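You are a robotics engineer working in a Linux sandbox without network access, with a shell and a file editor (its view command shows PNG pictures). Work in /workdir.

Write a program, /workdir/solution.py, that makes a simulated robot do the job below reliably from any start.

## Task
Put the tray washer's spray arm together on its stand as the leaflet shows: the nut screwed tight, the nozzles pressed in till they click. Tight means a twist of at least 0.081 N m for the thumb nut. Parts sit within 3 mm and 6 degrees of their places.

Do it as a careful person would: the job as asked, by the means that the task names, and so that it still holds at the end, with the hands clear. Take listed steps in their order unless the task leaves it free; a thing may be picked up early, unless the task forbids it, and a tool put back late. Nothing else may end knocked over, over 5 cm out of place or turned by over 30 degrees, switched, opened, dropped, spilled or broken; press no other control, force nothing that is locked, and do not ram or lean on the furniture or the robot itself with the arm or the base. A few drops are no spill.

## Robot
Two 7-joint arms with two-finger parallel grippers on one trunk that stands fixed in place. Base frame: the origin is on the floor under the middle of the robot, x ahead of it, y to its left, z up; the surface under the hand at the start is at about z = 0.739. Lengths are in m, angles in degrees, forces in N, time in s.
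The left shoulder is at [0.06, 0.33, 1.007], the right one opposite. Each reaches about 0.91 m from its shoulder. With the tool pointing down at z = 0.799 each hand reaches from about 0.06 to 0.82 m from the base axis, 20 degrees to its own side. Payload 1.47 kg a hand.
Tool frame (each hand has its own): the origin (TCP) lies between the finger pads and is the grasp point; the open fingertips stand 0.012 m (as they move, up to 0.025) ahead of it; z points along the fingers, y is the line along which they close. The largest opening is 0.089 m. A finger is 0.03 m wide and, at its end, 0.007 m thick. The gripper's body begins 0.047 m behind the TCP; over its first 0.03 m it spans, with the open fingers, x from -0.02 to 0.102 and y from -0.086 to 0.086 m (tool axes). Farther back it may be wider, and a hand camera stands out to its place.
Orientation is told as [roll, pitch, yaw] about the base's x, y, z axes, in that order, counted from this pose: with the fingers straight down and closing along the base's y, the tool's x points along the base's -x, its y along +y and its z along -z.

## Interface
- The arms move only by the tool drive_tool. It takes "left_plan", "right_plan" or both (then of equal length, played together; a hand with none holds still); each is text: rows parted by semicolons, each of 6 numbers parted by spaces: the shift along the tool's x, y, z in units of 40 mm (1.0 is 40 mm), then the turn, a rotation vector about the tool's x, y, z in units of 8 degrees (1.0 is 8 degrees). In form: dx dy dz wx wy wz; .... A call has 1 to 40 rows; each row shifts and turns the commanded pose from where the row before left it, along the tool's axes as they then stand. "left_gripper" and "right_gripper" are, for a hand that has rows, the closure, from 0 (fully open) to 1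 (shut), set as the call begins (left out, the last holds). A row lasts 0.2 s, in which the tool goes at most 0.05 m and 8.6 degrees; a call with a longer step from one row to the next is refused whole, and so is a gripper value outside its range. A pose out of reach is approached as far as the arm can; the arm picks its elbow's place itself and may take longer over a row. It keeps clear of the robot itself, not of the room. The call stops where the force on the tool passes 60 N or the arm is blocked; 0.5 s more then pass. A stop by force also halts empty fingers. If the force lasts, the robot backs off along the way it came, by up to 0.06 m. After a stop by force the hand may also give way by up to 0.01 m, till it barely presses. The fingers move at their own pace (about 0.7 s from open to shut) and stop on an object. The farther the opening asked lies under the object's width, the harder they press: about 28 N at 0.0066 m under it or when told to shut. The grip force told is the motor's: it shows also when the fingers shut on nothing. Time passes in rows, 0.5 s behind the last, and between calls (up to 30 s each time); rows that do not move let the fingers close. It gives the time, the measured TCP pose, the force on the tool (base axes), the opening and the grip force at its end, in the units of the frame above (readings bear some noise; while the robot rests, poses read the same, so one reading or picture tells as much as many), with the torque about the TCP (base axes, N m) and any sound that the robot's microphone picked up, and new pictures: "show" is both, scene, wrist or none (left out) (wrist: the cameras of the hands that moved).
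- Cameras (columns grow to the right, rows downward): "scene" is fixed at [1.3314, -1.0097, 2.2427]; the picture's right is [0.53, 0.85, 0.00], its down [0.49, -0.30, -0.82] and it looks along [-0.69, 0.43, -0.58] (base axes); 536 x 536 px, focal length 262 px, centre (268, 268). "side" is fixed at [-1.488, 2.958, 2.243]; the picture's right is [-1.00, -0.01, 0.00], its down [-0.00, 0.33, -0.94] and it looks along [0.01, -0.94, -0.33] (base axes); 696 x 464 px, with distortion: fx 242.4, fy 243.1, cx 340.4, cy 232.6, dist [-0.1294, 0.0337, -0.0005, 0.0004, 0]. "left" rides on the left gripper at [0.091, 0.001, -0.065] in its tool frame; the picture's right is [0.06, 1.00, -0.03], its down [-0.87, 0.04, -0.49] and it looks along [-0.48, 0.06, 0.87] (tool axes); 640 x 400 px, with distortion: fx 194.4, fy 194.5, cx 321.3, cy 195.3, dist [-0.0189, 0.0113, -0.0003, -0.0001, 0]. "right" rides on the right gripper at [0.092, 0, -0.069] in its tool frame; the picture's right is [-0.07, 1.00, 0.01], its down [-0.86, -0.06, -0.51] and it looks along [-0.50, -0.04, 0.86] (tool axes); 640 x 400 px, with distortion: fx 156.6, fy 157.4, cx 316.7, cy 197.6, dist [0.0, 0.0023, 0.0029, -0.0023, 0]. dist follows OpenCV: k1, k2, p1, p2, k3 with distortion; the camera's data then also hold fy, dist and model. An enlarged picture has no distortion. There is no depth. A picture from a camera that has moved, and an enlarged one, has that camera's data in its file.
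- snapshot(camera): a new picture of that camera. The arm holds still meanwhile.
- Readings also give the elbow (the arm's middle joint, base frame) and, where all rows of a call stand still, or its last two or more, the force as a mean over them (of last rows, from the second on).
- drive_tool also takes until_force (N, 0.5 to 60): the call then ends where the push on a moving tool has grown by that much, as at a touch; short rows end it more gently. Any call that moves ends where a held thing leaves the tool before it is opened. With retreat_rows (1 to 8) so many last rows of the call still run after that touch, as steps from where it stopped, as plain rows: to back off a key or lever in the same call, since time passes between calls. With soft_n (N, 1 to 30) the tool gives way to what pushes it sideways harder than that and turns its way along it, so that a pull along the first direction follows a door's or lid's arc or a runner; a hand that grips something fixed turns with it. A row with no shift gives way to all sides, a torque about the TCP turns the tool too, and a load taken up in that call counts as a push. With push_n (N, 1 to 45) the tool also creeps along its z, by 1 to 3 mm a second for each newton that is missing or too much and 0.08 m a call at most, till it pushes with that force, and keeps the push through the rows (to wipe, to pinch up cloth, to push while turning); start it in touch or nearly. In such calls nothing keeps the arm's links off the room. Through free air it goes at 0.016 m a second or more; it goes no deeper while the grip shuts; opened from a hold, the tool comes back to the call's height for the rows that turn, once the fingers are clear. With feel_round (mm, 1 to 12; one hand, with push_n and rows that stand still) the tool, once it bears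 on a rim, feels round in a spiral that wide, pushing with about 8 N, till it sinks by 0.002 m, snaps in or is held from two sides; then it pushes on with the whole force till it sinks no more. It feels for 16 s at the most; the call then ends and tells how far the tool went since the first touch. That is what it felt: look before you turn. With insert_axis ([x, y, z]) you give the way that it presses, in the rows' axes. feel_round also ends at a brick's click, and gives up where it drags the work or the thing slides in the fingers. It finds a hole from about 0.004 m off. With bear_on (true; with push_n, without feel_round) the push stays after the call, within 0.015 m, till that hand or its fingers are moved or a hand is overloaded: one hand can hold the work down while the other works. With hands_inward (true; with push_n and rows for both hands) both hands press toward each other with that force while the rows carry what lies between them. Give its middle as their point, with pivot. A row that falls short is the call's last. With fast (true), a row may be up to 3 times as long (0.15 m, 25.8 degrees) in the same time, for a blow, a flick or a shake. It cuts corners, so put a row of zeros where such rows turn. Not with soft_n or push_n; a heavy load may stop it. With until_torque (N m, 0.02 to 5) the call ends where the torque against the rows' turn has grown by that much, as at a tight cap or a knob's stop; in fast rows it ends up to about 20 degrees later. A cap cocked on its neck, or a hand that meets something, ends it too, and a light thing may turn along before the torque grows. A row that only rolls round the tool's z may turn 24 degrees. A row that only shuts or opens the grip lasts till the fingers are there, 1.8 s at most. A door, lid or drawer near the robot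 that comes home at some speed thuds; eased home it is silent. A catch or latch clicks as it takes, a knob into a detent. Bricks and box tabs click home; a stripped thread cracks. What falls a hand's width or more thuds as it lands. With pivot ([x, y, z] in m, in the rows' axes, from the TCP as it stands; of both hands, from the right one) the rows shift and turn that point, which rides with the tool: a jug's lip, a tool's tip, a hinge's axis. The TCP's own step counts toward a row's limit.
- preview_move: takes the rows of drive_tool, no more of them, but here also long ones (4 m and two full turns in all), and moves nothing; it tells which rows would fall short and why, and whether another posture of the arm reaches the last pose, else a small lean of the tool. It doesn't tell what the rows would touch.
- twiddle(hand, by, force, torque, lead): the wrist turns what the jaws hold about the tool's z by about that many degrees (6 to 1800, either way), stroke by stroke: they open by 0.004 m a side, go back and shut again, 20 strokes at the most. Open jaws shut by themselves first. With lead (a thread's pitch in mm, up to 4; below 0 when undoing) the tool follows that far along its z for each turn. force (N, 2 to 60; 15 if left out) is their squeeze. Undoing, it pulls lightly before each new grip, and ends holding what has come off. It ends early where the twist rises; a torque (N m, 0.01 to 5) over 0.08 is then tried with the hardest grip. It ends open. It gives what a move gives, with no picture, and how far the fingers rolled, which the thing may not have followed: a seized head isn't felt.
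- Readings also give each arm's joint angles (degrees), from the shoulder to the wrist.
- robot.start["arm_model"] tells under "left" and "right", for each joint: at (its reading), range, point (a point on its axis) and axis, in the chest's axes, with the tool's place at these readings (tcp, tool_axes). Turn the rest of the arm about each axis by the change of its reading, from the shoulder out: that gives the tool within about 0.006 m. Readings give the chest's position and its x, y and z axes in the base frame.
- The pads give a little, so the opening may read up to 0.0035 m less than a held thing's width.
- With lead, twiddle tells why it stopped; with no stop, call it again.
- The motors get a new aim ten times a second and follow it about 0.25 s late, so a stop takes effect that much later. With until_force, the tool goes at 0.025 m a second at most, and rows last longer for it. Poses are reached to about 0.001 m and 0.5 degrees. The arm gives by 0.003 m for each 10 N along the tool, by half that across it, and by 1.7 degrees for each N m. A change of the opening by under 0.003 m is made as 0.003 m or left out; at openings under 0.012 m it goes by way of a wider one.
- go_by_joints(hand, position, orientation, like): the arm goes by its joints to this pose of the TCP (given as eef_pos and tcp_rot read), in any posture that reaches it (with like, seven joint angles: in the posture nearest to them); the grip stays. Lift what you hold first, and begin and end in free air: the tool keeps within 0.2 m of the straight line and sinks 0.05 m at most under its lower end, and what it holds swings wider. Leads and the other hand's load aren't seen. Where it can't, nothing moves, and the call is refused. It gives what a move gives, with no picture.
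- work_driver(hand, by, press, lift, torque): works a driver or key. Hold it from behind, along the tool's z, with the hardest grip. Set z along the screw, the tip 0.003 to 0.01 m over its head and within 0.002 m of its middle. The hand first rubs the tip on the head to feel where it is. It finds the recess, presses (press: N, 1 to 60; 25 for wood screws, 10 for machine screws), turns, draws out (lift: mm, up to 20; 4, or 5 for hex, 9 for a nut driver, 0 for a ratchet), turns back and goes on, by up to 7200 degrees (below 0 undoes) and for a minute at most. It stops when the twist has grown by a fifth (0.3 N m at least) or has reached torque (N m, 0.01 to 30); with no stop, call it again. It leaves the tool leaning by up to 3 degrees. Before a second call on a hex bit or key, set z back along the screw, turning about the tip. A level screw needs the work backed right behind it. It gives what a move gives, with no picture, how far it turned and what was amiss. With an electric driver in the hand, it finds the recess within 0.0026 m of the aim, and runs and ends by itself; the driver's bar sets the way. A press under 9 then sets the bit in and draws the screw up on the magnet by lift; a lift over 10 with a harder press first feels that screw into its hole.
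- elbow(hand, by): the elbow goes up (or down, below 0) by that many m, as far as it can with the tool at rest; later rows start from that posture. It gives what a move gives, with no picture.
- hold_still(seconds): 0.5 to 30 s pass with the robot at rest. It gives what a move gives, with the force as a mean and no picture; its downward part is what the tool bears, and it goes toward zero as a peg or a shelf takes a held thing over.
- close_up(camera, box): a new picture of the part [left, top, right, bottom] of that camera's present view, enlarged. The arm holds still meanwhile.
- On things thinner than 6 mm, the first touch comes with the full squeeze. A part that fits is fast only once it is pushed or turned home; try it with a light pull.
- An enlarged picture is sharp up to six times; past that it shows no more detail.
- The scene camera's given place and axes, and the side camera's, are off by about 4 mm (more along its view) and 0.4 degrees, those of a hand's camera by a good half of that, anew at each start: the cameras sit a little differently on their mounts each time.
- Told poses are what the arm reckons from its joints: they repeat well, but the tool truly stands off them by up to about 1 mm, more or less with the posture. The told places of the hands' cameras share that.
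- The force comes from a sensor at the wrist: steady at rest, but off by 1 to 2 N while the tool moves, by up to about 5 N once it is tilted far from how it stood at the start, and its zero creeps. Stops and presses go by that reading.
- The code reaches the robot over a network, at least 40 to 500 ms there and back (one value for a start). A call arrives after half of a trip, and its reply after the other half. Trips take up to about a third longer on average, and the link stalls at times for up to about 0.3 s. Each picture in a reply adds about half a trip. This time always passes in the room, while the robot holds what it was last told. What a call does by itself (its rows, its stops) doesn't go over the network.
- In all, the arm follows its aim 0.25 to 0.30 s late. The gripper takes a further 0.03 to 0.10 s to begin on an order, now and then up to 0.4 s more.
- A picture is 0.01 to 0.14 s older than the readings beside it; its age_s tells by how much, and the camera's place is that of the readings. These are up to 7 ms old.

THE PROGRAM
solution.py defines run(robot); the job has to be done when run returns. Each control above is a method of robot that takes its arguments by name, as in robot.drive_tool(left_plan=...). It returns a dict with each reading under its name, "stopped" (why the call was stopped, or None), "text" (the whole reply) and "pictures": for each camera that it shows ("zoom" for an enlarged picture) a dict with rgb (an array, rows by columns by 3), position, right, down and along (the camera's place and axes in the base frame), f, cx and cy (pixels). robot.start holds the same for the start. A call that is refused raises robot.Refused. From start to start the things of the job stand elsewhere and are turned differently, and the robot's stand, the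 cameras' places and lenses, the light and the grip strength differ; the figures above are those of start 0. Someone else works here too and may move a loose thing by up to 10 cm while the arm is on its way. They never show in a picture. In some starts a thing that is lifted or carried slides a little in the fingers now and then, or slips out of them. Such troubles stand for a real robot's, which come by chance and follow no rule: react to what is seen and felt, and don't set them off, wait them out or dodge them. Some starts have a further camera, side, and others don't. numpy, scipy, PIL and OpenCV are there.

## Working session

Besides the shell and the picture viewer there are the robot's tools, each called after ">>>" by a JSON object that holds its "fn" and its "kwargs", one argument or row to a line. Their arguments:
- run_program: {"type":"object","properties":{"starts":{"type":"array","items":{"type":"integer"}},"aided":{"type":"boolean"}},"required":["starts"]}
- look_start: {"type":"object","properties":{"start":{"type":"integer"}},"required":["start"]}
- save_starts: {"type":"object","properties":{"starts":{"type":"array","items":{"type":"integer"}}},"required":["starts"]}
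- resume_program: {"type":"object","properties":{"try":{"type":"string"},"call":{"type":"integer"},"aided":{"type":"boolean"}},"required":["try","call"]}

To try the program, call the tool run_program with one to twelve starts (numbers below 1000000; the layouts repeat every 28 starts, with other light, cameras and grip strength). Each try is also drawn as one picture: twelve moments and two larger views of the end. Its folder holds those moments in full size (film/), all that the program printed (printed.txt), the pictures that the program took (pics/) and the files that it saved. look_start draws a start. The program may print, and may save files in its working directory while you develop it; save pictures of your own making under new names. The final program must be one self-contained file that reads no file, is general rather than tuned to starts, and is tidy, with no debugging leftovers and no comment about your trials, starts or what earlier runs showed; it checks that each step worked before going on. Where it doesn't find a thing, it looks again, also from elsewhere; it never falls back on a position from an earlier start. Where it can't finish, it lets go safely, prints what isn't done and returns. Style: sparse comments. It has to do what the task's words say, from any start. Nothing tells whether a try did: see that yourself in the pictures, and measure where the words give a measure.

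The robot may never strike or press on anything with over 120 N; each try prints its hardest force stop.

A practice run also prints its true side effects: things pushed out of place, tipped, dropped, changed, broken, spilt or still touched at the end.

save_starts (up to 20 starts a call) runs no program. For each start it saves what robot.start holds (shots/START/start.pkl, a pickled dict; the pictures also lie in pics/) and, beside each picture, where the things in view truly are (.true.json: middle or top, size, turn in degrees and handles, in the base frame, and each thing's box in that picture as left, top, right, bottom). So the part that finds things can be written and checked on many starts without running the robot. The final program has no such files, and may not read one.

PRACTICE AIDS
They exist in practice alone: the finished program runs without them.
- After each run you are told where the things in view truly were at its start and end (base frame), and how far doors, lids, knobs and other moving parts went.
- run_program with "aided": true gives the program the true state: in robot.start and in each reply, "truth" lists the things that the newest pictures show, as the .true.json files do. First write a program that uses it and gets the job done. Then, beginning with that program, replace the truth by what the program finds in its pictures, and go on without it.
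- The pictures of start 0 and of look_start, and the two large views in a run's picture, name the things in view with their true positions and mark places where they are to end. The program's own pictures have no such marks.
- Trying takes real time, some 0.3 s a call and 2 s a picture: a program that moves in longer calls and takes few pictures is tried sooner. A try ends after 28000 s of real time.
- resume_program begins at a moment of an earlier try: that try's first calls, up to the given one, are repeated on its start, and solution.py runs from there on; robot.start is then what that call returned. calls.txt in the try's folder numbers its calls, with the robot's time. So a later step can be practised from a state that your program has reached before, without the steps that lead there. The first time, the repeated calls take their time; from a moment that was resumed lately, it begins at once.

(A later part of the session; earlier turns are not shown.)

```bash
cd /workdir && cat src/g_leaflet.py src/h_hand.py
```

```text
# ---------------------------------------------------------------- the leaflet

class Leaflet:
    """A sheet leaning back on its prop. Places on it are (across, down), each from 0 to 1."""

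    DISCS = [(0.14, 0.308, 0.096, 0.072), (0.262, 0.88, 0.106, 0.076), (0.742, 0.845, 0.08, 0.111)]
    INK = {0.31: (0.08, 0.2), 0.78: (0.742,), 0.91: (0.2, 0.32, 0.742)}
    PAPER = {0.31: (0.265, 0.52, 0.71), 0.55: (0.8, 0.92), 0.78: (0.47, 0.6, 0.9), 0.91: (0.08, 0.44, 0.6, 0.9)}

    def __init__(self, x, y, facing, width, table):
        self.pose, self.table = (x, y, facing, width), table
        self.foot, self.front = np.array([x, y, table]), heading(facing)
        self.across = heading(facing + 90) * width
        self.up = (UP * 0.866 - self.front * 0.5) * 0.722 * width
        self.normal = unit(np.cross(self.across, self.up))
        self.corners = self.at([[0, 0], [1, 0], [1, 1], [0, 1]])
        self.heel = self.at([[0, 1], [1, 1]]) - self.front * 0.46 * width

    def at(self, places):
        places = np.asarray(places, float)
        return self.foot + (places[..., :1] - 0.5) * self.across + (1 - places[..., 1:]) * self.up

    def solid(self):
        sheet = self.at(grid(np.linspace(0, 1, 29), np.linspace(0, 1, 21)))
        back = sheet + np.outer((sheet[:, 2] - self.table) / self.up[2] - 1, self.corners[3] - self.heel[0])
        ends = np.r_[:21, -21:0]
        return np.vstack([sheet, back[::2]] + [sheet[ends] + (back - sheet)[ends] * t for t in np.arange(1, 8) / 8])

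    def outline(self):
        edges = [lines(list(zip(self.corners, np.roll(self.corners, 1, 0))), 12)]
        ring, along = (a[:, :2] for a in circle(1, 0, 32))
        for u, v, *radii in self.DISCS:
            points = self.at((u, v) + ring * radii)
            edges.append((points, unit(self.at((u, v) + (ring + along) * radii) - points)))
        return tuple(np.vstack(a) for a in zip(*edges)) + (True,)

    def fitted(self, views, reach):
        views = [view for view in views if self.faces(view) > 0.2] or views
        pose, quality = fit(views, lambda x, view: Leaflet(*x, self.table).outline(), self.pose,
                            [reach, reach, 250 * reach, 1.5 * reach], (1, 0.6, 0.3, 0.15))
        return Leaflet(*pose, self.table), quality

    def faces(self, camera):
        return float(unit(camera.origin - self.at([0.5, 0.6])) @ self.normal)

    @classmethod
    def spot(cls, views, table):
        """The leaflet whose drawings and edges match the pictures best, or None."""
        area, guesses = Area(cell=0.006), []
        for width in (0.385, 0.415, 0.445):
            rows = {v: table + (1 - v) * 0.625 * width for v in cls.PAPER}
            light = {v: area.blend(views, z, lambda view: ramp(view.colours.light, -0.6, 0.2) - 0.5)
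                     for v, z in rows.items()}
            for facing in range(0, 360, 4):
                sheet = cls(0, 0, facing, width, 0)
                ink, paper = (np.mean([area.shifted(light[v], sheet.at([u, v])) for v in marks for u in marks[v]], 0)
                              for marks in (cls.INK, cls.PAPER))
                best = np.unravel_index((paper - ink).argmax(), ink.shape)
                guesses.append((float((paper - ink)[best]), *area.points[best][:2], facing, width))
        fits = [cls(*guess[1:], table).fitted(views, 0.014) for guess in sorted(guesses)[-5:]]
        leaflet, quality = max(fits, key=lambda found: found[1])
        return leaflet if quality > 0.3 else None

    def read(self, view):
        """The rings in order, the nozzle colours in order and each socket's colour; None if unclear."""
        paper = self.at(grid(np.linspace(0.03, 0.97, 30), np.linspace(0.12, 0.97, 20)))
        paper = view.sample(view.tone, view.project(paper))[view.shows(paper)]
        if len(paper) < 400:
            return None

        def vote(names, places):
            patch = grid(np.linspace(-0.016, 0.016, 15), np.linspace(-0.025, 0.025, 17))
            points = self.at(np.asarray(places)[:, None] + patch)
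            colours = Colours(view.sample(view.tone, view.project(points)), paper)
            shares = [float((colours.like(name) * view.shows(points)).mean()) for name in names]
            return names[int(np.argmax(shares))] if max(shares) > 2.5 * min(shares) + 0.02 else None

        rings = [vote(("yellow", "black"), [(u, 0.248), (u + 0.095, 0.136)]) for u in (0.38, 0.86)]
        order = [vote(("red", "blue"), [(u, 0.424)]) for u in (0.477, 0.717)]
        sockets = [vote(("red", "blue"), [(0.263 + 0.0553 * k, 0.772 + 0.0134 * k), (0.742 + 0.0453 * k, 0.845)])
                   for k in (-3, -2, -1, 1, 2, 3)]
        clear = None not in rings + order + sockets and rings[0] != rings[1] and order[0] != order[1]
        return (rings, order, sockets) if clear else None


# ---------------------------------------------------------------- hands

ORIGIN = (np.zeros(3), np.eye(3))
WIDEST = 0.089
STILL = "0 0 0 0 0 0"
FINGER_EDGES = np.array([[(15.5, 8, -18.7), (15.5, 11.3, -18.7)], [(15.5, 7.3, -2), (15.5, 7.3, -16)],
                         [(15.5, 2.5, -1.8), (15.5, 6.6, -1.8)], [(12, 0.1, -1.5), (-12, 0.1, -1.5)],
                         [(-14.4, 0.1, -3), (-14.4, 0.1, -22)]])
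LEVERS = np.array([0.7, 0.7, 0.5, 0.5, 0.3, 0.3, 0.15])


class Lost(Trouble):
    """The held part has left the fingers."""


def box_gap(points, radii, boxes):
    """The least gap between balls and boxes, each box given as its lowest and highest corner."""
    outside = np.maximum(np.maximum(boxes[:, :1] - points, points - boxes[:, 1:]), 0)
    return float((np.sqrt((outside ** 2).sum(2)) - radii).min(initial=1.0))


def part_gap(part, obstacles):
    half = np.array([BAR_LENGTH * MM * part.scale if part.kind == "bar" else part.width, part.width, part.height]) / 2
    return box_gap((obstacles[:, :3] - part.middle) @ part.axes, obstacles[:, 3], np.array([[-half, half]]))


def gripper_boxes(opening):
    w, tip = opening / 2, tip_length(opening)
    finger = np.array([[(-0.015, w, tip - 0.017), (0.015, w + 0.008, tip)],
                       [(-0.015, w, tip - 0.04), (0.015, w + 0.013, tip - 0.017)]])
    return np.vstack([finger, np.sort(finger * [1, -1, 1], 1), [
        [(-0.018, -w - 0.03, -0.047), (0.018, w + 0.03, tip - 0.042)],
        [(-0.022, -w - 0.042, -0.11), (0.022, w + 0.042, -0.047)],
        [(-0.042, -0.052, -0.28), (0.042, 0.052, -0.075)],
        [(0.0, -0.048, -0.11), (0.105, 0.048, -0.047)]]])


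class Rig:
    def __init__(self, robot):
        self.robot, self.state = robot, dict(robot.start)

    def call(self, control, **arguments):
        try:
            reply = getattr(self.robot, control)(**arguments)
        except self.robot.Refused as refusal:
            raise Trouble(f"{control} was refused: {refusal}") from refusal
        self.state.update(reply)
        return reply


class Hand:
    def __init__(self, rig, name):
        self.rig, self.name, self.side = rig, name, SIDE[name]
        self.arm = Kinematics(rig.state["arm_model"][name], np.array(rig.state["chest position"]))
        self.mount = Camera(rig.robot.start["pictures"][name]).carried(self.pose, ORIGIN)
        self.mount_error = np.zeros(4)
        self.held = None

    def reading(self, what):
        return np.array(self.rig.state[f"{self.name}_{what}"], float)

    @property
    def pose(self):
        turned = Rotation.from_euler("xyz", self.reading("tcp_rot"), degrees=True)
        return self.reading("eef_pos"), turned.as_matrix() @ TOOL_DOWN

    @property
    def opening(self):
        return float(self.reading("width"))

    @property
    def joints(self):
        return np.radians(self.reading("joint angles"))

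    def holding(self, pose=None):
        return self.held.carried(ORIGIN, pose or self.pose)

    def hold(self, part):
        self.held = part.carried(self.pose, ORIGIN)

    def check_load(self):
        if self.held and self.opening < 0.4 * self.held.width:
            raise Lost(f"the {self.held} has left the fingers")

    def camera(self, pose=None):
        return self.mount.carried(ORIGIN, pose or self.pose)

    def view(self, picture):
        p, R = self.pose
        roll = turn(R[:, 2], self.mount_error[3])
        true = {axis: roll @ picture[axis] for axis in ("right", "down", "along")}
        true["position"] = p + roll @ (picture["position"] - p + R @ self.mount_error[:3])
        return View({**picture, **true}, (p, R), self.opening)

    def look(self, points=None):
        """A picture, enlarged to these points if any are given."""
        camera = self.camera()
        if points is None or not camera.frames(points).any():
            return self.view(self.rig.call("snapshot", camera=self.name)["pictures"][self.name])
        size = np.array([camera.width, camera.height])
        pixels = camera.project(points)
        pixels = np.clip(pixels[pixels[:, 0] > -9e3], 0, size)
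        half = size / 2 * np.clip((np.ptp(pixels, axis=0) / size).max(), 1 / 6, 0.95)
        middle = np.clip((pixels.min(0) + pixels.max(0)) / 2, half, size - half)
        box = [int(v) for v in np.r_[middle - half, middle + half]]
        return self.view(self.rig.call("close_up", camera=self.name, box=box)["pictures"]["zoom"])

    def calibrate(self):
        """Finds how the camera truly sits (shift, roll) from where it shows the fingertips."""
        def outline(x, _):
            roll = turn(UP, x[3])
            return p + (points @ roll - x[:3]) @ R.T, tangents @ roll @ R.T, True

        self.grip(0.05)
        p, R = self.pose
        edges = FINGER_EDGES * MM + [0, self.opening / 2, tip_length(self.opening)]
        points, tangents = lines(np.vstack([edges, edges * [1, -1, 1]]), 10)
        view = self.look(p + grid([-0.02, 0.02], [-0.04, 0.04], [0.005, 0.028]) @ R.T)
        view.open[:] = 1
        error, quality = fit([view], outline, np.zeros(4), [0.009, 0.009, 0.009, 1.5], (1, 0.6, 0.3, 0.15, 0.07))
        self.grip(WIDEST)
        if quality > 0.45:
            self.mount_error += error

    # ---- moving

    def rows(self, poses):
        rows, (p, R) = [], self.pose
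        for next_p, next_R in poses:
            row = np.r_[(next_p - p) @ R / 0.04, np.degrees(rot_vector(R.T @ next_R)) / 8]
            rows.append(" ".join(f"{v:.5f}" for v in row))
            p, R = next_p, next_R
        return rows

    def drive(self, rows, **options):
        for i in range(0, len(rows), 40):
            reply = self.rig.call("drive_tool", **{f"{self.name}_plan": ";".join(rows[i:i + 40])}, **options)
            self.check_load()
            if reply["stopped"]:
                break
        return reply

    def shift(self, by, step=0.02, **options):
        p, R = self.pose
        return self.drive(self.rows(between((p, R), (p + by, R), step, 8)), **options)

    def settle(self, goal, within=0.0005, tries=4):
        for _ in range(tries):
            p, R = self.pose
            if norm(goal[0] - p) < within and norm(rot_vector(R.T @ goal[1])) < 0.01:
                break
            self.drive(self.rows(between((p, R), goal, 0.02, 8)))
        if norm(goal[0] - self.pose[0]) > 0.005:
            raise Trouble(f"the {self.name} hand does not reach its place")

    def grip(self, opening):
        if opening > self.opening:
            self.held = None
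        return self.drive([STILL], **{f"{self.name}_gripper": float(np.clip(1 - opening / WIDEST, 0, 1))})

    # ---- planning

    def links(self, q):
        points = self.arm.forward(q)[0]
        return np.vstack([np.linspace(points[i], points[i + 1], n, endpoint=False)
                          for i, n in ((2, 4), (3, 2), (4, 9), (5, 2), (6, 1))])

    def solid(self):
        p, R = self.pose
        return np.vstack([balls(self.links(self.joints), 0.07),
                          balls(p + np.array([[0, 0, -0.02], [0.04, 0, -0.08], [0, 0, -0.17]]) @ R.T, 0.09)])

    def clearance(self, q, pose, obstacles, table, opening, held):
        """The least gap that arm, gripper and load leave to the table and to the obstacles (balls)."""
        p, R = pose
        boxes = gripper_boxes(opening)
        near = obstacles[np.linalg.norm(obstacles[:, :3] - (p - 0.1 * R[:, 2]), axis=1) < 0.24 + obstacles[:, 3]]
        gaps = [box_gap((near[:, :3] - p) @ R, near[:, 3], boxes),
                p[2] + (boxes[4:] * R[2]).min(1).sum(1).min() - table - 0.004,
                (cdist(self.links(q), obstacles[:, :3]) - obstacles[:, 3]).min() - 0.052]
        if held:
            gaps.append(part_gap(held.carried(ORIGIN, pose), obstacles))
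        return min(gaps)

    def effort(self, pose):
        """A small cost for the way from here to the pose."""
        roll = wrap(bearing(np.cross(pose[1][:, 1], UP)) - bearing(pose[0] - self.arm.shoulder) - 180)
        return norm(pose[0] - self.reading("eef_pos")) + abs(roll - self.reading("joint angles")[6]) / 250

    def strain(self, poses, obstacles, table, opening, held=None):
        """How cramped or stretched the arm is at these poses; infinite if it cannot take one of them."""
        worst = 0.0
        for pose in poses:
            q = self.arm.elbow_up(pose)
            gap = -1 if q is None else self.clearance(q, pose, obstacles, table, opening, held)
            if gap < 0:
                return np.inf
            _, _, _, elbow, twist, bend, roll = np.abs(np.degrees(q))
            worst = max(worst, 4 * ramp(gap, 0.025, 0) ** 2 + 4 * ramp(elbow, 60, 30) ** 2 + 3 * ramp(twist, 35, 80)
                        + 4 * ramp(bend, 30, 8) + 4 * ramp(roll, 140, 172))
        return worst

    def detours(self, goal, table):
        """Ways to the goal, the plainest first, each as the poses to stop at."""
        ends = (self.pose, goal)
        yield [goal]
        for lift in (0.02, 0.05, 0.09, 0.14, 0.2, 0.28):
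            z = min(p[2] for p, _ in ends) + lift
            yield [(at_height(p, z), R) for p, R in ends if p[2] < z] + [goal]
        random = np.random.default_rng(0)
        for _ in range(80):
            p = (ends[0][0] + goal[0]) / 2 + random.normal(0, 0.13, 3)
            via = (at_height(p, table + random.uniform(0.15, 0.42)),
                   tool_axes(random.uniform(0, 360), random.uniform(-25, 15)))
            first, last = ([(p + UP * 0.06, R)] * random.integers(2) for p, R in ends)
            yield first + [via] + last + [goal]

    def route(self, goal, obstacles, table):
        """Stops (pose, joints) that lead to the goal clear of the obstacles, or None."""
        def gap(q):
            points, _, R = self.arm.forward(q)
            room = self.clearance(q, (points[7], R), obstacles, table, self.opening, self.held)
            return min(room, points[7][2] - table - 0.05), points[7]

        def passes(a, b, margin):
            return all(room >= min([margin] + [g - 0.003 + 0.12 * norm(p - end) for g, end in ends])
                       for room, p in map(gap, np.linspace(a, b, 3 + int(norm((b - a) * LEVERS) / 0.015))))

        final = self.arm.elbow_up(goal)
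        if final is None or gap(final)[0] < -0.004:
            return None
        ends = [gap(self.joints), gap(final)]
        for margin in (0.03, 0.01):
            for poses in self.detours(goal, table):
                joints = [self.arm.elbow_up(pose) for pose in poses]
                if all(q is not None for q in joints) and all(
                        passes(a, b, margin) for a, b in zip([self.joints] + joints, joints)):
                    return list(zip(poses, joints))
        return None

    def swing(self, pose, joints):
        angles = Rotation.from_matrix(pose[1] @ TOOL_DOWN).as_euler("xyz", degrees=True)
        reply = self.rig.call("go_by_joints", hand=self.name, position=pose[0].tolist(),
                              orientation=angles.tolist(), like=np.degrees(joints).tolist())
        self.check_load()
        if reply["stopped"]:
            raise Trouble(f"the {self.name} hand was stopped on its way: {reply['stopped']}")

    def travel(self, goal, obstacles, table):
        stops = self.route(goal, obstacles, table)
        if stops is None:
            raise Trouble(f"the {self.name} hand finds no clear way")
        for pose, joints in stops:
            self.swing(pose, joints)
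```

```bash
cd /workdir && cat src/i_bench.py
```

```text
# ---------------------------------------------------------------- the workplace

NOMINAL_TABLE = 0.739
SURVEY_HEIGHT = 1.15
COUNTS = {"bar": 1, "yellow": 1, "green": 1, "red": 2, "blue": 4, "black": 1}


class Bench:
    """What stands where, and the ways of looking for it."""

    def __init__(self, robot):
        self.rig = Rig(robot)
        self.hands = [Hand(self.rig, name) for name in HANDS]
        self.table, self.scale = NOMINAL_TABLE, 1.0
        self.leaflet = self.stand = None
        self.clutter = self.holder = np.zeros((0, 4))
        self.loose, self.mounted = [], []

    def other(self, hand):
        return self.hands[hand is self.hands[0]]

    def obstacles(self, *ignored):
        solids = [self.clutter, balls([0, 0, 1], 0.05)]
        if self.leaflet:
            solids.append(balls(self.leaflet.solid(), 0.016))
        if not any(part.kind == "nozzle" and part.upright for part in ignored):
            solids.append(self.holder)
        return np.vstack(solids + [part.solid() for part in [self.stand] + self.loose + self.mounted
                                   if part and part not in ignored])

    def park(self, hand):
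        home = np.array([0.52, 0.55 * hand.side, 1.12])
        if norm(hand.pose[0] - home) > 0.02:
            obstacles = np.vstack([self.obstacles(), self.other(hand).solid()])
            hand.travel((home, tool_axes(180 + 25 * hand.side)), obstacles, self.table)

    def bring(self, hand, pose):
        self.park(self.other(hand))
        hand.travel(pose, np.vstack([self.obstacles(), self.other(hand).solid()]), self.table)

    def best_pose(self, options):
        """The easiest of (cost, (hand, poses)) for an open, empty hand."""
        obstacles = self.obstacles()
        _, best = cheapest(options, lambda option: option[0].strain(option[1], obstacles, self.table, WIDEST))
        if best is None:
            raise Trouble("no hand reaches a place to look from")
        return best

    def viewpoint(self, point, avoid=()):
        """A hand and a pose from which it looks down on the point, apart from the camera places to avoid."""
        options = []
        for hand, yaw, lean in itertools.product(self.hands, range(0, 360, 20), (0, -15, -30, -45)):
            pose = (point + UP * 0.085, tool_axes(yaw, lean))
            again = sum(norm(hand.camera(pose).origin - place) < 0.08 for place in avoid)
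            options.append((hand.effort(pose) - lean / 15 + 5 * again, (hand, [pose])))
        hand, (pose,) = self.best_pose(options)
        return hand, pose

    def unblocked(self, view):
        return view.without(np.vstack([self.leaflet.at(grid(*[np.linspace(0, 1, 12)] * 2)), self.leaflet.heel]))

    # ---- the first look round

    def survey(self, variant=0):
        views = []
        x, y, yaw = ((0.5, 0.23, 0), (0.58, 0.3, 35), (0.54, 0.42, 60))[variant % 3]
        for hand in self.hands:
            for turned, lean in ((5, -10), (5, 20), (180, 10), (240, 10)):
                pose = (np.array([x, y * hand.side, SURVEY_HEIGHT]), tool_axes((yaw + turned) * hand.side, lean))
                hand.travel(pose, np.vstack([self.obstacles(), self.other(hand).solid()]), self.table)
                if not hand.mount_error.any():
                    hand.calibrate()
                views.append(hand.look())
                if lean == 20:
                    views.append(hand.look(grid([0.62, 0.95], [-0.2 * hand.side, 0.45 * hand.side], [self.table])))
        return views

    def explore(self):
        for hand in self.hands:
            hand.grip(WIDEST)
            hand.shift(UP * (SURVEY_HEIGHT - hand.pose[0][2]), 0.04)
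        views = []
        for variant in range(3):
            views += self.survey(variant)
            self.leaflet = Leaflet.spot(views, self.table)
            clear = [self.unblocked(view) for view in views] if self.leaflet else []
            stands = spot_stands(clear, self.table) if clear else []
            if stands:
                break
        else:
            raise Trouble("the leaflet or the stand was not found")
        self.stand, _ = fit_part(clear, Part("stand", stands[0][1], 1.0), np.eye(3) * 0.014, growth=0.06)
        self.table = self.stand.foot[2]
        self.clutter = balls(spot_clutter(clear, self.table), 0.02)
        self.measure_stand()
        self.leaflet, _ = Leaflet(*self.leaflet.pose, self.table).fitted(views, 0.008)
        self.take_stock(clear, Area(), COUNTS)

    def measure_stand(self):
        """Two pictures from different distances give the stand's place, the parts' scale and the table's height."""
        tried = []
        for _ in range(3):
            options = []
            for hand, yaw, lean, back in itertools.product(self.hands, range(0, 360, 20), (0, -15, 15), (0, 0.06)):
                near = (self.stand.top + UP * 0.055, tool_axes(yaw, lean))
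                far = (near[0] + UP * 0.13 - heading(bearing(near[0] - hand.arm.shoulder)) * back, near[1])
                again = sum(norm(hand.camera(near).origin - place) < 0.08 for place in tried)
                options.append((hand.effort(far) + abs(lean) / 15 + 5 * back + 5 * again, (hand, [far, near])))
            hand, poses = self.best_pose(options)
            views = []
            for pose in poses:
                self.bring(hand, pose)
                views.append(hand.look(self.stand.skin(12)))
            tried.append(views[1].origin)
            stand, _ = fit_part(views[1:], self.stand, np.eye(3) * 0.012)
            stand, _ = fit_part(views, stand, np.eye(3) * 0.004, growth=0.025)
            stand, quality = fit_part(views[1:], stand, np.eye(3) * 0.002)
            if quality > 0.33:
                self.stand, self.table, self.scale = stand, stand.foot[2], stand.scale
                return
        raise Trouble("the stand could not be measured")

    def read_leaflet(self):
        marks, tried = self.leaflet.at(grid([0.03, 0.5, 0.98], [0.1, 0.5, 0.95])), []
        for _ in range(5):
            options = []
            for hand, lean, (out, aside, z) in itertools.product(self.hands, (-10, 5, 20, 35), grid(
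                    [0, 0.07, 0.14, 0.21, 0.28], [-0.4, -0.2, 0, 0.2, 0.4], [0.25, 0.33, 0.41])):
                p = self.leaflet.foot + self.leaflet.front * out + self.leaflet.across * aside + UP * z
                pose = (p, tool_axes(bearing(marks[3] - p), lean))
                camera = hand.camera(pose)
                rays = marks - camera.origin
                past_fingers = (rays @ pose[1] @ [1, 0, 0.9]).min() > 0
                if past_fingers and camera.frames(marks, 12).all():
                    detail = (-unit(rays) @ self.leaflet.normal / np.linalg.norm(rays, axis=1)).min()
                    again = sum(norm(camera.origin - place) < 0.1 for place in tried)
                    options.append((hand.effort(pose) + 8 / max(detail, 0.1) + 3 * again, (hand, [pose])))
            hand, (pose,) = self.best_pose(options)
            self.bring(hand, pose)
            view = hand.look(self.leaflet.at(grid([-0.03, 1.03], [0.03, 1.03])))
            tried.append(view.origin)
            reading = self.leaflet.fitted([view], 0.008)[0].read(view)
            if reading:
                return reading
        raise Trouble("the leaflet could not be read")

    # ---- loose parts

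    def lying_at(self, name, place):
        return Part(name, at_height(place, self.table + (KIND[name] == "nozzle") * HOLDER_FLOOR * MM), self.scale)

    def take_stock(self, views, area, names):
        """Notes anew where these loose parts lie, as far as the pictures show them."""
        for name in names:
            count = COUNTS[name] - sum(part.name == name for part in self.mounted)
            sample = self.lying_at(name, (0, 0))
            if name == "bar":
                score, place, yaw = spot_bar(views, area, sample.top[2], self.scale)
                found = [self.lying_at(name, place).moved(rotation=turn(UP, yaw))] if score > 0.35 else []
            else:
                found = [self.lying_at(name, place)
                         for _, place in spot_parts(views, area, name, sample.top[2] - sample.height / 3)]
            if found:
                self.loose = [part for part in self.loose if part.name != name] + found[:count]
        slab = [part.at(circle(15, 1, 8)[0]) for part in self.loose if part.kind == "nozzle" and part.upright]
        self.holder = balls(slab, 0.01)

    def sight(self, hand, part):
        """The part as an enlarged picture shows it near its noted place, or None."""
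        view = hand.look(part.skin(24))
        if part.kind == "bar":
            seen, quality = fit_part([view], part, level(0.012), [UP * 0.07])
            return seen if quality > 0.36 else None
        z = part.top[2] - part.height / 3
        for _, place in spot_parts([view], Area(part.foot, 0.035, 0.001), part.name, z):
            seen, quality = fit_part([view], self.lying_at(part.name, place), level(0.005),
                                     above=STEM - 0.1 if part.kind == "nozzle" else -1)
            if quality > 0.3:
                return seen
        return None

    def look_round(self, hand, part):
        """Looks for a part that is not where it was."""
        self.loose.remove(part)
        view = self.unblocked(hand.look()).without(*[done.skin(3) for done in self.mounted])
        names = ("red", "blue") if part.kind == "nozzle" else (part.name,)
        self.take_stock([view], Area(part.foot, 0.32 if part.kind == "bar" else 0.2, 0.002), names)

    def search(self, name, variant):
        for hand in self.hands:
            hand.grip(WIDEST)
        views = [self.unblocked(view).without(*[done.skin(3) for done in self.mounted])
                 for view in self.survey(variant)]
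        self.take_stock(views, Area(), COUNTS)
```

```bash
cd /workdir && cat src/j_job.py; cat dev/trace.py
```

```text
# ---------------------------------------------------------------- the job

TIP_HEIGHT = {"ring": 0.002, "nut": 0.004, "bar": 0.003, "nozzle": 0.0135}
PLAY = 0.014
HOVER = 0.055
TIGHT = 0.13


def grasp_pose(part, yaw, lean):
    """Leaning fingers take the part near their lower corner."""
    R = tool_axes(yaw, lean)
    x = 0.01 * np.clip(lean / 25, -1, 1)
    tips = part.foot + UP * (TIP_HEIGHT[part.kind] + (0.015 - abs(x)) * np.sin(np.radians(abs(lean))))
    return tips - R @ [x, 0, tip_length(part.width)], R


def set_pose(held, foot, yaw):
    """The pose that stands the held part upright with its foot there."""
    up = held.axes[:, 2]
    R = tool_axes(yaw, np.degrees(np.arctan2(-up[0], -up[2])))
    return foot - R @ held.foot, R


def tool_yaw(pose):
    return bearing(np.cross(pose[1][:, 1], UP))


class Stroke:
    """Drawing a bar that lies too far out nearer along an arc, with the open fingers behind it."""

    def __init__(self, hand, bar, distance, degrees):
        self.hand, self.bar, self.distance, self.degrees = hand, bar, distance, degrees
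        self.lead_in = -0.008 / distance
        self.leans = None

    def outward(self, share):
        out = self.bar.axes[:, 1]
        return turn(UP, self.degrees * max(share, 0)) @ out * np.sign(out @ (self.bar.foot - self.hand.arm.shoulder))

    def bar_at(self, share):
        return self.bar.moved(-self.outward(share / 2) * self.distance * share, turn(UP, self.degrees * max(share, 0)))

    def pose(self, share, lean):
        bar, out = self.bar_at(share), self.outward(share)
        R = tool_axes(bearing(out) + 180, lean)
        corner = bar.foot + UP * 0.006 + out * (bar.width / 2 + (bar.height - 0.006) * np.tan(np.radians(-lean)))
        return corner - R @ [-0.015, 0, tip_length(WIDEST)], R

    def choose_leans(self, obstacles, table):
        def easiest(share):
            return cheapest([(-lean / 15, lean) for lean in range(-10, -61, -5)], lambda lean: self.hand.strain(
                [raised(self.pose(share, lean), by) for by in (0, HOVER)], obstacles, table, WIDEST))

        costs, self.leans = zip(easiest(self.lead_in), easiest(1))
        return sum(costs)

    def approach(self):
        return raised(self.pose(self.lead_in, self.leans[0]), HOVER)

    def path(self):
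        return [self.pose(share, np.interp(share, [0, 1], self.leans))
                for share in np.linspace(self.lead_in, 1, min(40, 4 + int(self.distance / 0.005)))]


class Job(Bench):
    def yaws(self, part):
        return bearing(part.axes[:, 0]) + (np.array([0, 180]) if part.kind == "bar" else np.arange(0, 360, 15))

    def bar(self):
        return next(part for part in self.mounted if part.kind == "bar")

    def entry(self, seat):
        """How far over its seat a part begins to go in."""
        return STEM * MM * self.scale if seat.kind == "nozzle" else self.stand.top[2] - seat.foot[2]

    # ---- choosing grips

    def choose_setting(self, hand, held, seats):
        """The easiest (cost, (seat, pose)) among (cost, seat) for the held part."""
        first = seats[0][1]
        obstacles = self.obstacles(*([self.bar()] if first.kind == "nozzle" else [self.stand] + self.mounted))
        options = []
        for cost, seat in seats:
            for yaw in self.yaws(seat):
                pose = set_pose(held, seat.foot, yaw)
                options.append((cost + hand.effort(pose) / 2, (seat, pose)))
        return cheapest(options, lambda option: hand.strain(
            [raised(option[1], self.entry(first) + 0.02), option[1]], obstacles, self.table, held.width + PLAY, held))

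    def choose_grasp(self, part, seats, *ignored):
        """The easiest (cost, (hand, yaw, lean)) that also lets the hand set the part on one of its seats."""
        def strain(option):
            hand, yaw, lean = option
            pose = grasp_pose(part, yaw, lean)
            cost = hand.strain([pose, raised(pose, HOVER)], obstacles, self.table, part.width + PLAY)
            if cost < np.inf and (hand, lean) not in settings:
                settings[hand, lean] = self.choose_setting(hand, part.carried(pose, ORIGIN), seats)[0]
            return cost + settings.get((hand, lean), 0)

        obstacles, settings = self.obstacles(part, *ignored), {}
        return cheapest([(hand.effort(grasp_pose(part, yaw, lean)) / 2 + abs(lean) / 7, (hand, yaw, lean))
                         for hand in self.hands for yaw in self.yaws(part)
                         for lean in (0, -10, -20, -30, -40, 12)], strain)

    # ---- picking up

    def fetch(self, name, seats):
        """Finds a loose part, takes it and lifts it; gives the hand that holds it."""
        searches = 0
        for _ in range(12):
            parts = [part for part in self.loose if part.name == name]
            if not parts:
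                if searches == 3:
                    break
                self.search(name, searches)
                searches += 1
                continue
            (cost, choice), part = min(((self.choose_grasp(part, seats), part) for part in parts),
                                       key=lambda pair: pair[0][0])
            stroke = part.kind == "bar" and self.plan_rake(part, seats, cost)
            if stroke:
                self.rake(stroke)
                continue
            if choice is None:
                raise Trouble(f"no hand can take the {part}")
            hand, yaw, lean = choice
            hand.grip(part.width + PLAY)
            self.bring(hand, raised(grasp_pose(part, yaw, lean), HOVER))
            seen = self.confirm(hand, part)
            if seen:
                self.take(hand, seen, grasp_pose(seen, yaw + bearing(seen.axes[:, 0] @ part.axes), lean))
                return hand
        raise Trouble(f"the {name} {KIND[name]} was not found")

    def confirm(self, hand, part):
        """The part measured from close by, if it still lies where it was noted; else the notes are put right."""
        seen = self.sight(hand, part)
        if seen is None:
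            self.look_round(hand, part)
            return None
        self.loose[self.loose.index(part)] = seen
        return seen if norm(seen.foot - part.foot) < 0.012 else None

    def take(self, hand, part, pose):
        hand.settle(raised(pose, 0.03), 0.001)
        touched = hand.shift(pose[0] - hand.pose[0], 0.004, until_force=6)["stopped"]
        if touched:
            hand.shift(UP * 0.002)
        if hand.pose[0][2] < pose[0][2] + 0.005:
            hand.grip(0)
        if not -0.005 < hand.opening - part.width < 0.002:
            hand.grip(part.width + PLAY)
            hand.shift(UP * HOVER)
            raise Trouble(f"the fingers missed the {part}")
        p, R = hand.pose
        self.loose.remove(part)
        part = part.moved(R[:, 1] * ((p - part.middle) @ R[:, 1]),
                          turn(UP, wrap(tool_yaw((p, R)) - bearing(part.axes[:, 0]), 180)))
        hand.hold(part)
        hand.shift(UP * HOVER, 0.008)

    def plan_rake(self, bar, seats, cost_now):
        """A stroke that makes the bar easier to take than it is now, or None."""
        def strain(stroke):
            gap = min(part_gap(stroke.bar_at(t), obstacles) for t in (0.25, 0.5, 0.75, 1))
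            if gap < 0.003:
                return np.inf
            cost = stroke.choose_leans(obstacles, self.table) / 10 + 2 * ramp(gap, 0.025, 0)
            return cost if cost == np.inf else cost + self.choose_grasp(stroke.bar_at(1), seats, bar)[0]

        obstacles = self.obstacles(bar)
        strokes = [(3 + 5 * distance + abs(degrees) / 30, Stroke(hand, bar, distance, degrees))
                   for hand in self.hands for distance in np.arange(0.03, 0.26, 0.02) for degrees in range(-45, 46, 15)
                   if np.radians(abs(degrees)) * 0.2 <= distance]
        cost, stroke = cheapest([option for option in strokes if option[0] < cost_now], strain)
        return stroke if cost < cost_now else None

    def rake(self, stroke):
        hand = stroke.hand
        hand.grip(WIDEST)
        self.bring(hand, stroke.approach())
        stroke.bar = self.confirm(hand, stroke.bar)
        if stroke.bar:
            path = stroke.path()
            hand.settle(raised(path[0], 0.025), 0.002)
            if not hand.shift(path[0][0] - hand.pose[0], 0.004, until_force=6)["stopped"]:
                hand.drive(hand.rows(path[1:]), until_force=12)
                self.loose[self.loose.index(stroke.bar)] = stroke.bar_at(1)
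            hand.shift(UP * HOVER)

    # ---- setting down

    def check_grip(self, hand):
        """Measures how the part sits in the fingers, where it may have slid."""
        p, R = hand.pose
        part, pads = hand.holding(), p + R[:, 2] * 0.017
        near = part.at(grid([-60, 110], [-25, 25], [20]) * [np.sign(part.axes[:, 0] @ R[:, 0]), 1, 1])
        view = hand.look(near if part.kind == "bar" else part.skin(9))
        fits = [fit_part([view], part, [R[:, 0] * reach, R[:, 1] * 0.001, R[:, 2] * reach], turns, about=pads)
                for reach, turns in ((0.003, []), (0.008, [R[:, 1] * 0.25]))]
        seen, quality = fits[fits[1][1] > fits[0][1] + 0.04]
        if quality > 0.25:
            hand.hold(seen)

    def aim(self, hand, seat):
        """The seat measured anew, past the part that the hand holds over it."""
        load = [hand.holding().skin(1)] if hand.held else []
        if seat.kind == "nozzle":
            bar = self.bar()
            along = (seat.foot - bar.foot) @ bar.axes
            view = hand.look(seat.at(grid([-62, 62], [-30, 30], [STEM])))
            view = view.without(*load, *[part.skin(2) for part in self.mounted if part.top[2] > bar.top[2]])
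            turned, _ = fit_part([view], bar, level(0.002), [UP * 0.15])
            seen, quality = fit_part([view], turned, np.eye(3) * 0.003, [UP * 0.015, turned.axes[:, 1] * 0.03],
                                     about=seat.middle)
            if quality < 0.25:
                raise Trouble("the bar is not seen on its stand")
            self.turn_notes(bearing(turned.axes[:, 0] @ bar.axes))
            return Part(seat.name, seen.foot + seen.axes @ along, self.scale, turned.axes)
        view = hand.look(self.stand.skin(6)).without(*load, *[part.skin(1) for part in self.mounted])
        seen, quality = fit_part([view], self.stand, np.eye(3) * 0.004)
        return seat.moved(seen.foot - self.stand.foot) if quality > 0.3 else seat

    def turn_notes(self, degrees):
        self.mounted = [part.moved(rotation=turn(UP, degrees), about=self.stand.foot) for part in self.mounted]

    def present(self, hand, seats):
        """Brings the held part just over its seat; gives the seat and the pose at which it would be home."""
        self.check_grip(hand)
        _, choice = self.choose_setting(hand, hand.held, seats)
        if choice is None:
            raise Trouble(f"the {hand.held} cannot be brought to its place as it is held")
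        seat, pose = choice
        self.bring(hand, raised(pose, self.entry(seat) + 0.02))
        seen = self.aim(hand, seat)
        self.check_grip(hand)
        home = set_pose(hand.held, seen.foot, tool_yaw(pose))
        hand.settle(raised(home, self.entry(seat) + 0.003), 0.0004)
        return seat, home

    def lower(self, hand, home, slack):
        """Lowers the held part till it rests within slack of home, easing toward where it is pushed sideways."""
        idle = hand.reading("contact_force")
        for _ in range(5):
            hand.shift(UP * (home[0][2] - 0.004 - hand.pose[0][2]), 0.003, until_force=7)
            push = hand.reading("contact_force") - idle
            if hand.pose[0][2] - home[0][2] < slack:
                return True
            hand.shift(np.r_[np.clip(push[:2] * 0.0003, -0.001, 0.001), 0.002])
        return False

    def let_go(self, hand, rise):
        hand.grip(hand.opening + PLAY)
        hand.shift(UP * rise, 0.015)

    def spindle_seat(self, name):
        top = self.mounted[-1].top if self.mounted else self.stand.at([0, 0, COLLAR])
        return Part(name, top, self.scale)

    def bar_seats(self):
        """The ways the bar may point, rated by the room that they leave and the reach to its outer sockets."""
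        def reach(point):
            nozzle = Part("red", point, self.scale)
            return cheapest([(-lean / 10, (hand, grasp_pose(nozzle, yaw, lean))) for hand in hands
                             for yaw in range(0, 360, 30) for lean in (0, -10, -20, -30, -40)],
                            lambda option: option[0].strain([option[1]], fixed, self.table, 0.03))[0]

        waiting = [part for part in self.loose if part.kind != "bar"]
        nozzles = [part.foot for part in waiting if part.kind == "nozzle"] or [self.stand.foot]
        hands = [min(self.hands, key=lambda hand: norm(np.median(nozzles, 0) - hand.arm.shoulder))]
        fixed, seats = self.obstacles(self.stand, *self.mounted, *self.loose), []
        for yaw in range(0, 180, 10):
            seat = self.spindle_seat("bar").moved(rotation=turn(UP, yaw))
            gap = part_gap(seat, fixed)
            if gap > 0:
                shade = part_gap(seat, balls([at_height(part.foot, seat.middle[2]) for part in waiting], 0.0))
                seats.append((4 * ramp(gap, 0.05, 0) + 8 * ramp(shade, 0.07, 0.02)
                              + min(8, max(reach(seat.at([x, 0, STEM])) for x in SOCKETS[::5])), seat))
        least = min(cost for cost, _ in seats)
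        return [(cost - least, seat) for cost, seat in seats]

    def thread(self, name):
        seats = self.bar_seats() if name == "bar" else [(0, self.spindle_seat(name))]
        hand = self.fetch(name, seats)
        seat, home = self.present(hand, seats)
        if not self.lower(hand, home, self.entry(seat) - 0.0035 if name == "green" else 0.003):
            raise Trouble(f"the {seat} does not go down the spindle")
        self.mounted.append(seat)
        self.let_go(hand, self.entry(seat) + 0.03)

    def tighten(self):
        nut = next(part for part in self.mounted if part.kind == "nut")
        options = []
        for hand, tilt in itertools.product(self.hands, (0, 3, 6, 9, 12)):
            R = tool_axes(bearing(nut.foot - hand.arm.shoulder) + 180, -tilt)
            p = nut.at([0, 0, 10]) - R[:, 2] * (tip_length(nut.width) - 0.005)
            options.append((tilt, (hand, [(p, R @ turn(UP, roll)) for roll in (0, -120, -60, 60, 120)])))
        obstacles = self.obstacles(self.stand, *self.mounted)
        _, (hand, poses) = cheapest(options, lambda o: o[0].strain(o[1], obstacles, self.table, nut.width + PLAY))
        hand.grip(nut.width + 0.01)
        self.bring(hand, raised(poses[0], 0.05))
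        seen, quality = fit_part([hand.look(nut.skin(18))], nut.moved(UP * 0.004), np.diag([0.003, 0.003, 0.008]))
        pose = (poses[0][0] + seen.foot - nut.foot, poses[0][1])
        hand.settle(raised(pose, 0.02), 0.001)
        hand.settle(pose)
        for _ in range(6):
            reply = self.rig.call("twiddle", hand=hand.name, by=1800, lead=1.25, torque=TIGHT)
            if "torque asked for" in (reply["stopped"] or ""):
                break
        else:
            raise Trouble("the nut does not come tight")
        hand.shift(UP * 0.05)

    def press_in(self, name, socket):
        def seats():
            bar = self.bar()
            return [(0, Part(name, bar.at([socket, 0, HEIGHT["bar"] - STEM]), self.scale, bar.axes))]

        self.find_bar()
        hand = self.fetch(name, seats())
        _, home = self.present(hand, seats())
        for force in (5, 25, 35, 46):
            reply = hand.shift(-UP * 0.03, 0.002, until_force=max(2, force - hand.reading("contact_force")[2]))
            if "snap" in str(reply.get("heard")):
                break
        else:
            raise Trouble("no click")
        hand.settle(home, 0.001)
        self.mounted.append(seats()[0][1])
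        self.let_go(hand, 0.05)

    def find_bar(self):
        bar = self.bar()
        hand = min(self.hands, key=lambda hand: norm(hand.pose[0] - bar.top))
        view = hand.look(bar.skin(30))
        seen, quality = max((fit_part([view], bar.moved(rotation=turn(UP, yaw)), level(0.002), [UP * 0.1])
                             for yaw in range(-80, 90, 10)), key=lambda found: found[1])
        self.turn_notes(bearing(seen.axes[:, 0] @ bar.axes))

    def assemble(self):
        self.explore()
        rings, order, colours = self.read_leaflet()
        for name in (rings[0], "bar", rings[1], "green"):
            self.thread(name)
        self.tighten()
        for name in order:
            for socket, colour in zip(SOCKETS, colours):
                if colour == name:
                    self.press_in(name, socket)
        self.tighten()
        for hand in self.hands:
            self.park(hand)


def run(robot):
    Job(robot).assemble()


# dev trace
import time as _time, traceback as _tb, pickle as _pk
_log = open('log.txt', 'w'); _depth = [0]; _J = []; _truth = {}; _n = [0]; _shots = []
_NM = {'yellow': 'yellow bearing ring', 'black': 'black bearing ring', 'green': 'thumb nut', 'red': 'red nozzle', 'blue': 'blue nozzle', 'bar': 'spray arm', 'stand': 'spindle stand'}
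def _f(v, k=1000, d=1): return '[' + ' '.join('%g' % round(float(x) * k, d) for x in v) + ']'
def _show(o):
    if isinstance(o, Part):
        s = f'<{o.name} {_f(o.middle)} y{bearing(o.axes[:,0]):.1f} t{angle_between(o.axes[:,2],UP):.1f}'
        ts = _truth.get(_NM[o.name])
        if ts:
            t = min(ts, key=lambda t: norm(o.middle - t['centre']))
            if norm(o.middle - t['centre']) < .012: s += f" err{_f(o.middle - t['centre'])} tt{t.get('tilt')}"
        return s + '>'
    if isinstance(o, Hand): return o.name
    if isinstance(o, tuple) and len(o) == 2 and isinstance(o[1], np.ndarray) and o[1].shape == (3, 3):
        y = tool_yaw(o); return f'({_f(o[0])} y{y:.0f} l{np.degrees(np.arctan2(o[1][:,2]@heading(y),-o[1][2,2])):.0f})'
    if isinstance(o, (list, tuple)): return '(' + ', '.join(map(_show, o[:7])) + ')' if len(o) < 3 or isinstance(o[0],(str,list,Hand)) else f'({len(o)})'
    if isinstance(o, (float, np.floating)): return '%.3g' % o
    if isinstance(o, np.ndarray): return _f(o, 1, 4) if o.size < 5 and o.ndim == 1 else '.'
    if isinstance(o, (str, int, bool, np.integer, np.bool_)) or o is None: return str(o)
    return '.'
def _w(*a): print(' ' * _depth[0] + ' '.join(map(str, a)), file=_log, flush=True)
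def _wrap(owner, name, short=False):
    fn = owner[name] if isinstance(owner, dict) else getattr(owner, name, None)
    if fn is None: return
    def g(*a, **k):
        args = ' '.join(_show(x) for x in a[1:])
        if not short: _w('>', name, args)
        _depth[0] += 1; t0 = _time.process_time()
        try: r = fn(*a, **k)
        except Exception as e:
            _depth[0] -= 1
            if not getattr(e, 'told', 0): _w('!!', name, repr(e)); e.told = 1
            raise
        _depth[0] -= 1; dt = _time.process_time() - t0
        if r is not None or short: _w('=', name, _show(r), '(cpu %.0f)' % dt if dt > 3 else '')
        return r
    if isinstance(owner, dict): owner[name] = g
    else: setattr(owner, name, g)
_call = Rig.call
def _traced(self, control, **k):
    _n[0] += 1
    try: r = _call(self, control, **k)
    except Trouble as e: _w('REFUSED', e, {a: np.round(v, 3).tolist() for a, v in k.items() if isinstance(v, list)}, self.state[k.get('hand', 'left') + '_joint angles']); raise
    if r.get('pictures'):
        _truth.clear()
        for t in r.get('truth') or []: _truth.setdefault(t['name'], []).append(t)
    h = k.get('hand') or k.get('camera') or ('left' if 'left_plan' in k else 'right'); S = self.state
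    opt = ' '.join(f'{a.replace(h+"_","")}={_show(v)}' for a, v in k.items() if a not in ('hand', 'camera', 'position', 'orientation', 'like', 'box') and 'plan' not in a)
    extra = ' | '.join(l.replace(' (right hand)','').replace(' (left hand)','')[:130] for l in r['text'].split('\n') if not l.startswith(('left_', 'right_', 'chest', 'time_s', 'head', 'truth', 'left joints', 'right joints')) and not r.get('pictures'))
    if r.get('pictures'): _w(f'#{_n[0]} {control} {h[0]}')
    else: _w(f"#{_n[0]} t{S['time_s']:.0f} {control[:5]} {h[0]} {opt} p{_f(S[h+'_eef_pos'])} r{_f(S[h+'_tcp_rot'],1,0)} F{_f(S[h+'_contact_force'],1)} w{S[h+'_width']*1e3:.1f}", extra)
    return r
Rig.call = _traced
_view = Hand.view
def _keep(self, picture):
    v = _view(self, picture)
    _shots.append(dict(n=_n[0], hand=self.name, pose=v.pose, opening=v.opening, truth=dict(_truth), table=_J[0].table, scale=_J[0].scale,
                       pic={**{a: b for a, b in picture.items() if a != 'rgb'}, 'position': v.origin, 'right': v.axes[0], 'down': v.axes[1], 'along': v.axes[2]}, fits=[]))
    return v
Hand.view = _keep
_fit_part = fit_part
def fit_part(*a, **k):
    p, q = _fit_part(*a, **k); _shots[-1]['fits'].append((p.name, p.foot, p.scale, p.axes, q))
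    if len(_shots[-1]['fits']) < 5: _w('fit', _show(p), 'q%.2f' % q, 's%.4f' % p.scale if k.get('growth') else '')
    return p, q
_init = Bench.__init__
def _init2(self, robot): _init(self, robot); _J.append(self)
Bench.__init__ = _init2
_skip = {'other', 'obstacles', 'unblocked', 'lying_at', 'yaws', 'bar', 'entry', 'spindle_seat', 'park', 'bring', 'best_pose', 'choose_setting', 'choose_grasp', 'assemble', 'socket_seat', 'masked', 'floor', 'nut'}
for _c in (Bench, Job):
    for _m, _v in list(vars(_c).items()):
        if callable(_v) and not _m.startswith('_') and _m not in _skip: _wrap(_c, _m)
_run = run
def run(robot):
    try: _run(robot)
    except Exception: _w(_tb.format_exc(-3,False)[-700:]); print('EXC', _tb.format_exc().strip().split('\n')[-1])
    _w('mount', [_f(h.mount_error * [1e3, 1e3, 1e3, 1], 1, 2) for h in _J[0].hands])
    _pk.dump(_shots, open('shots.pkl', 'wb'))
```

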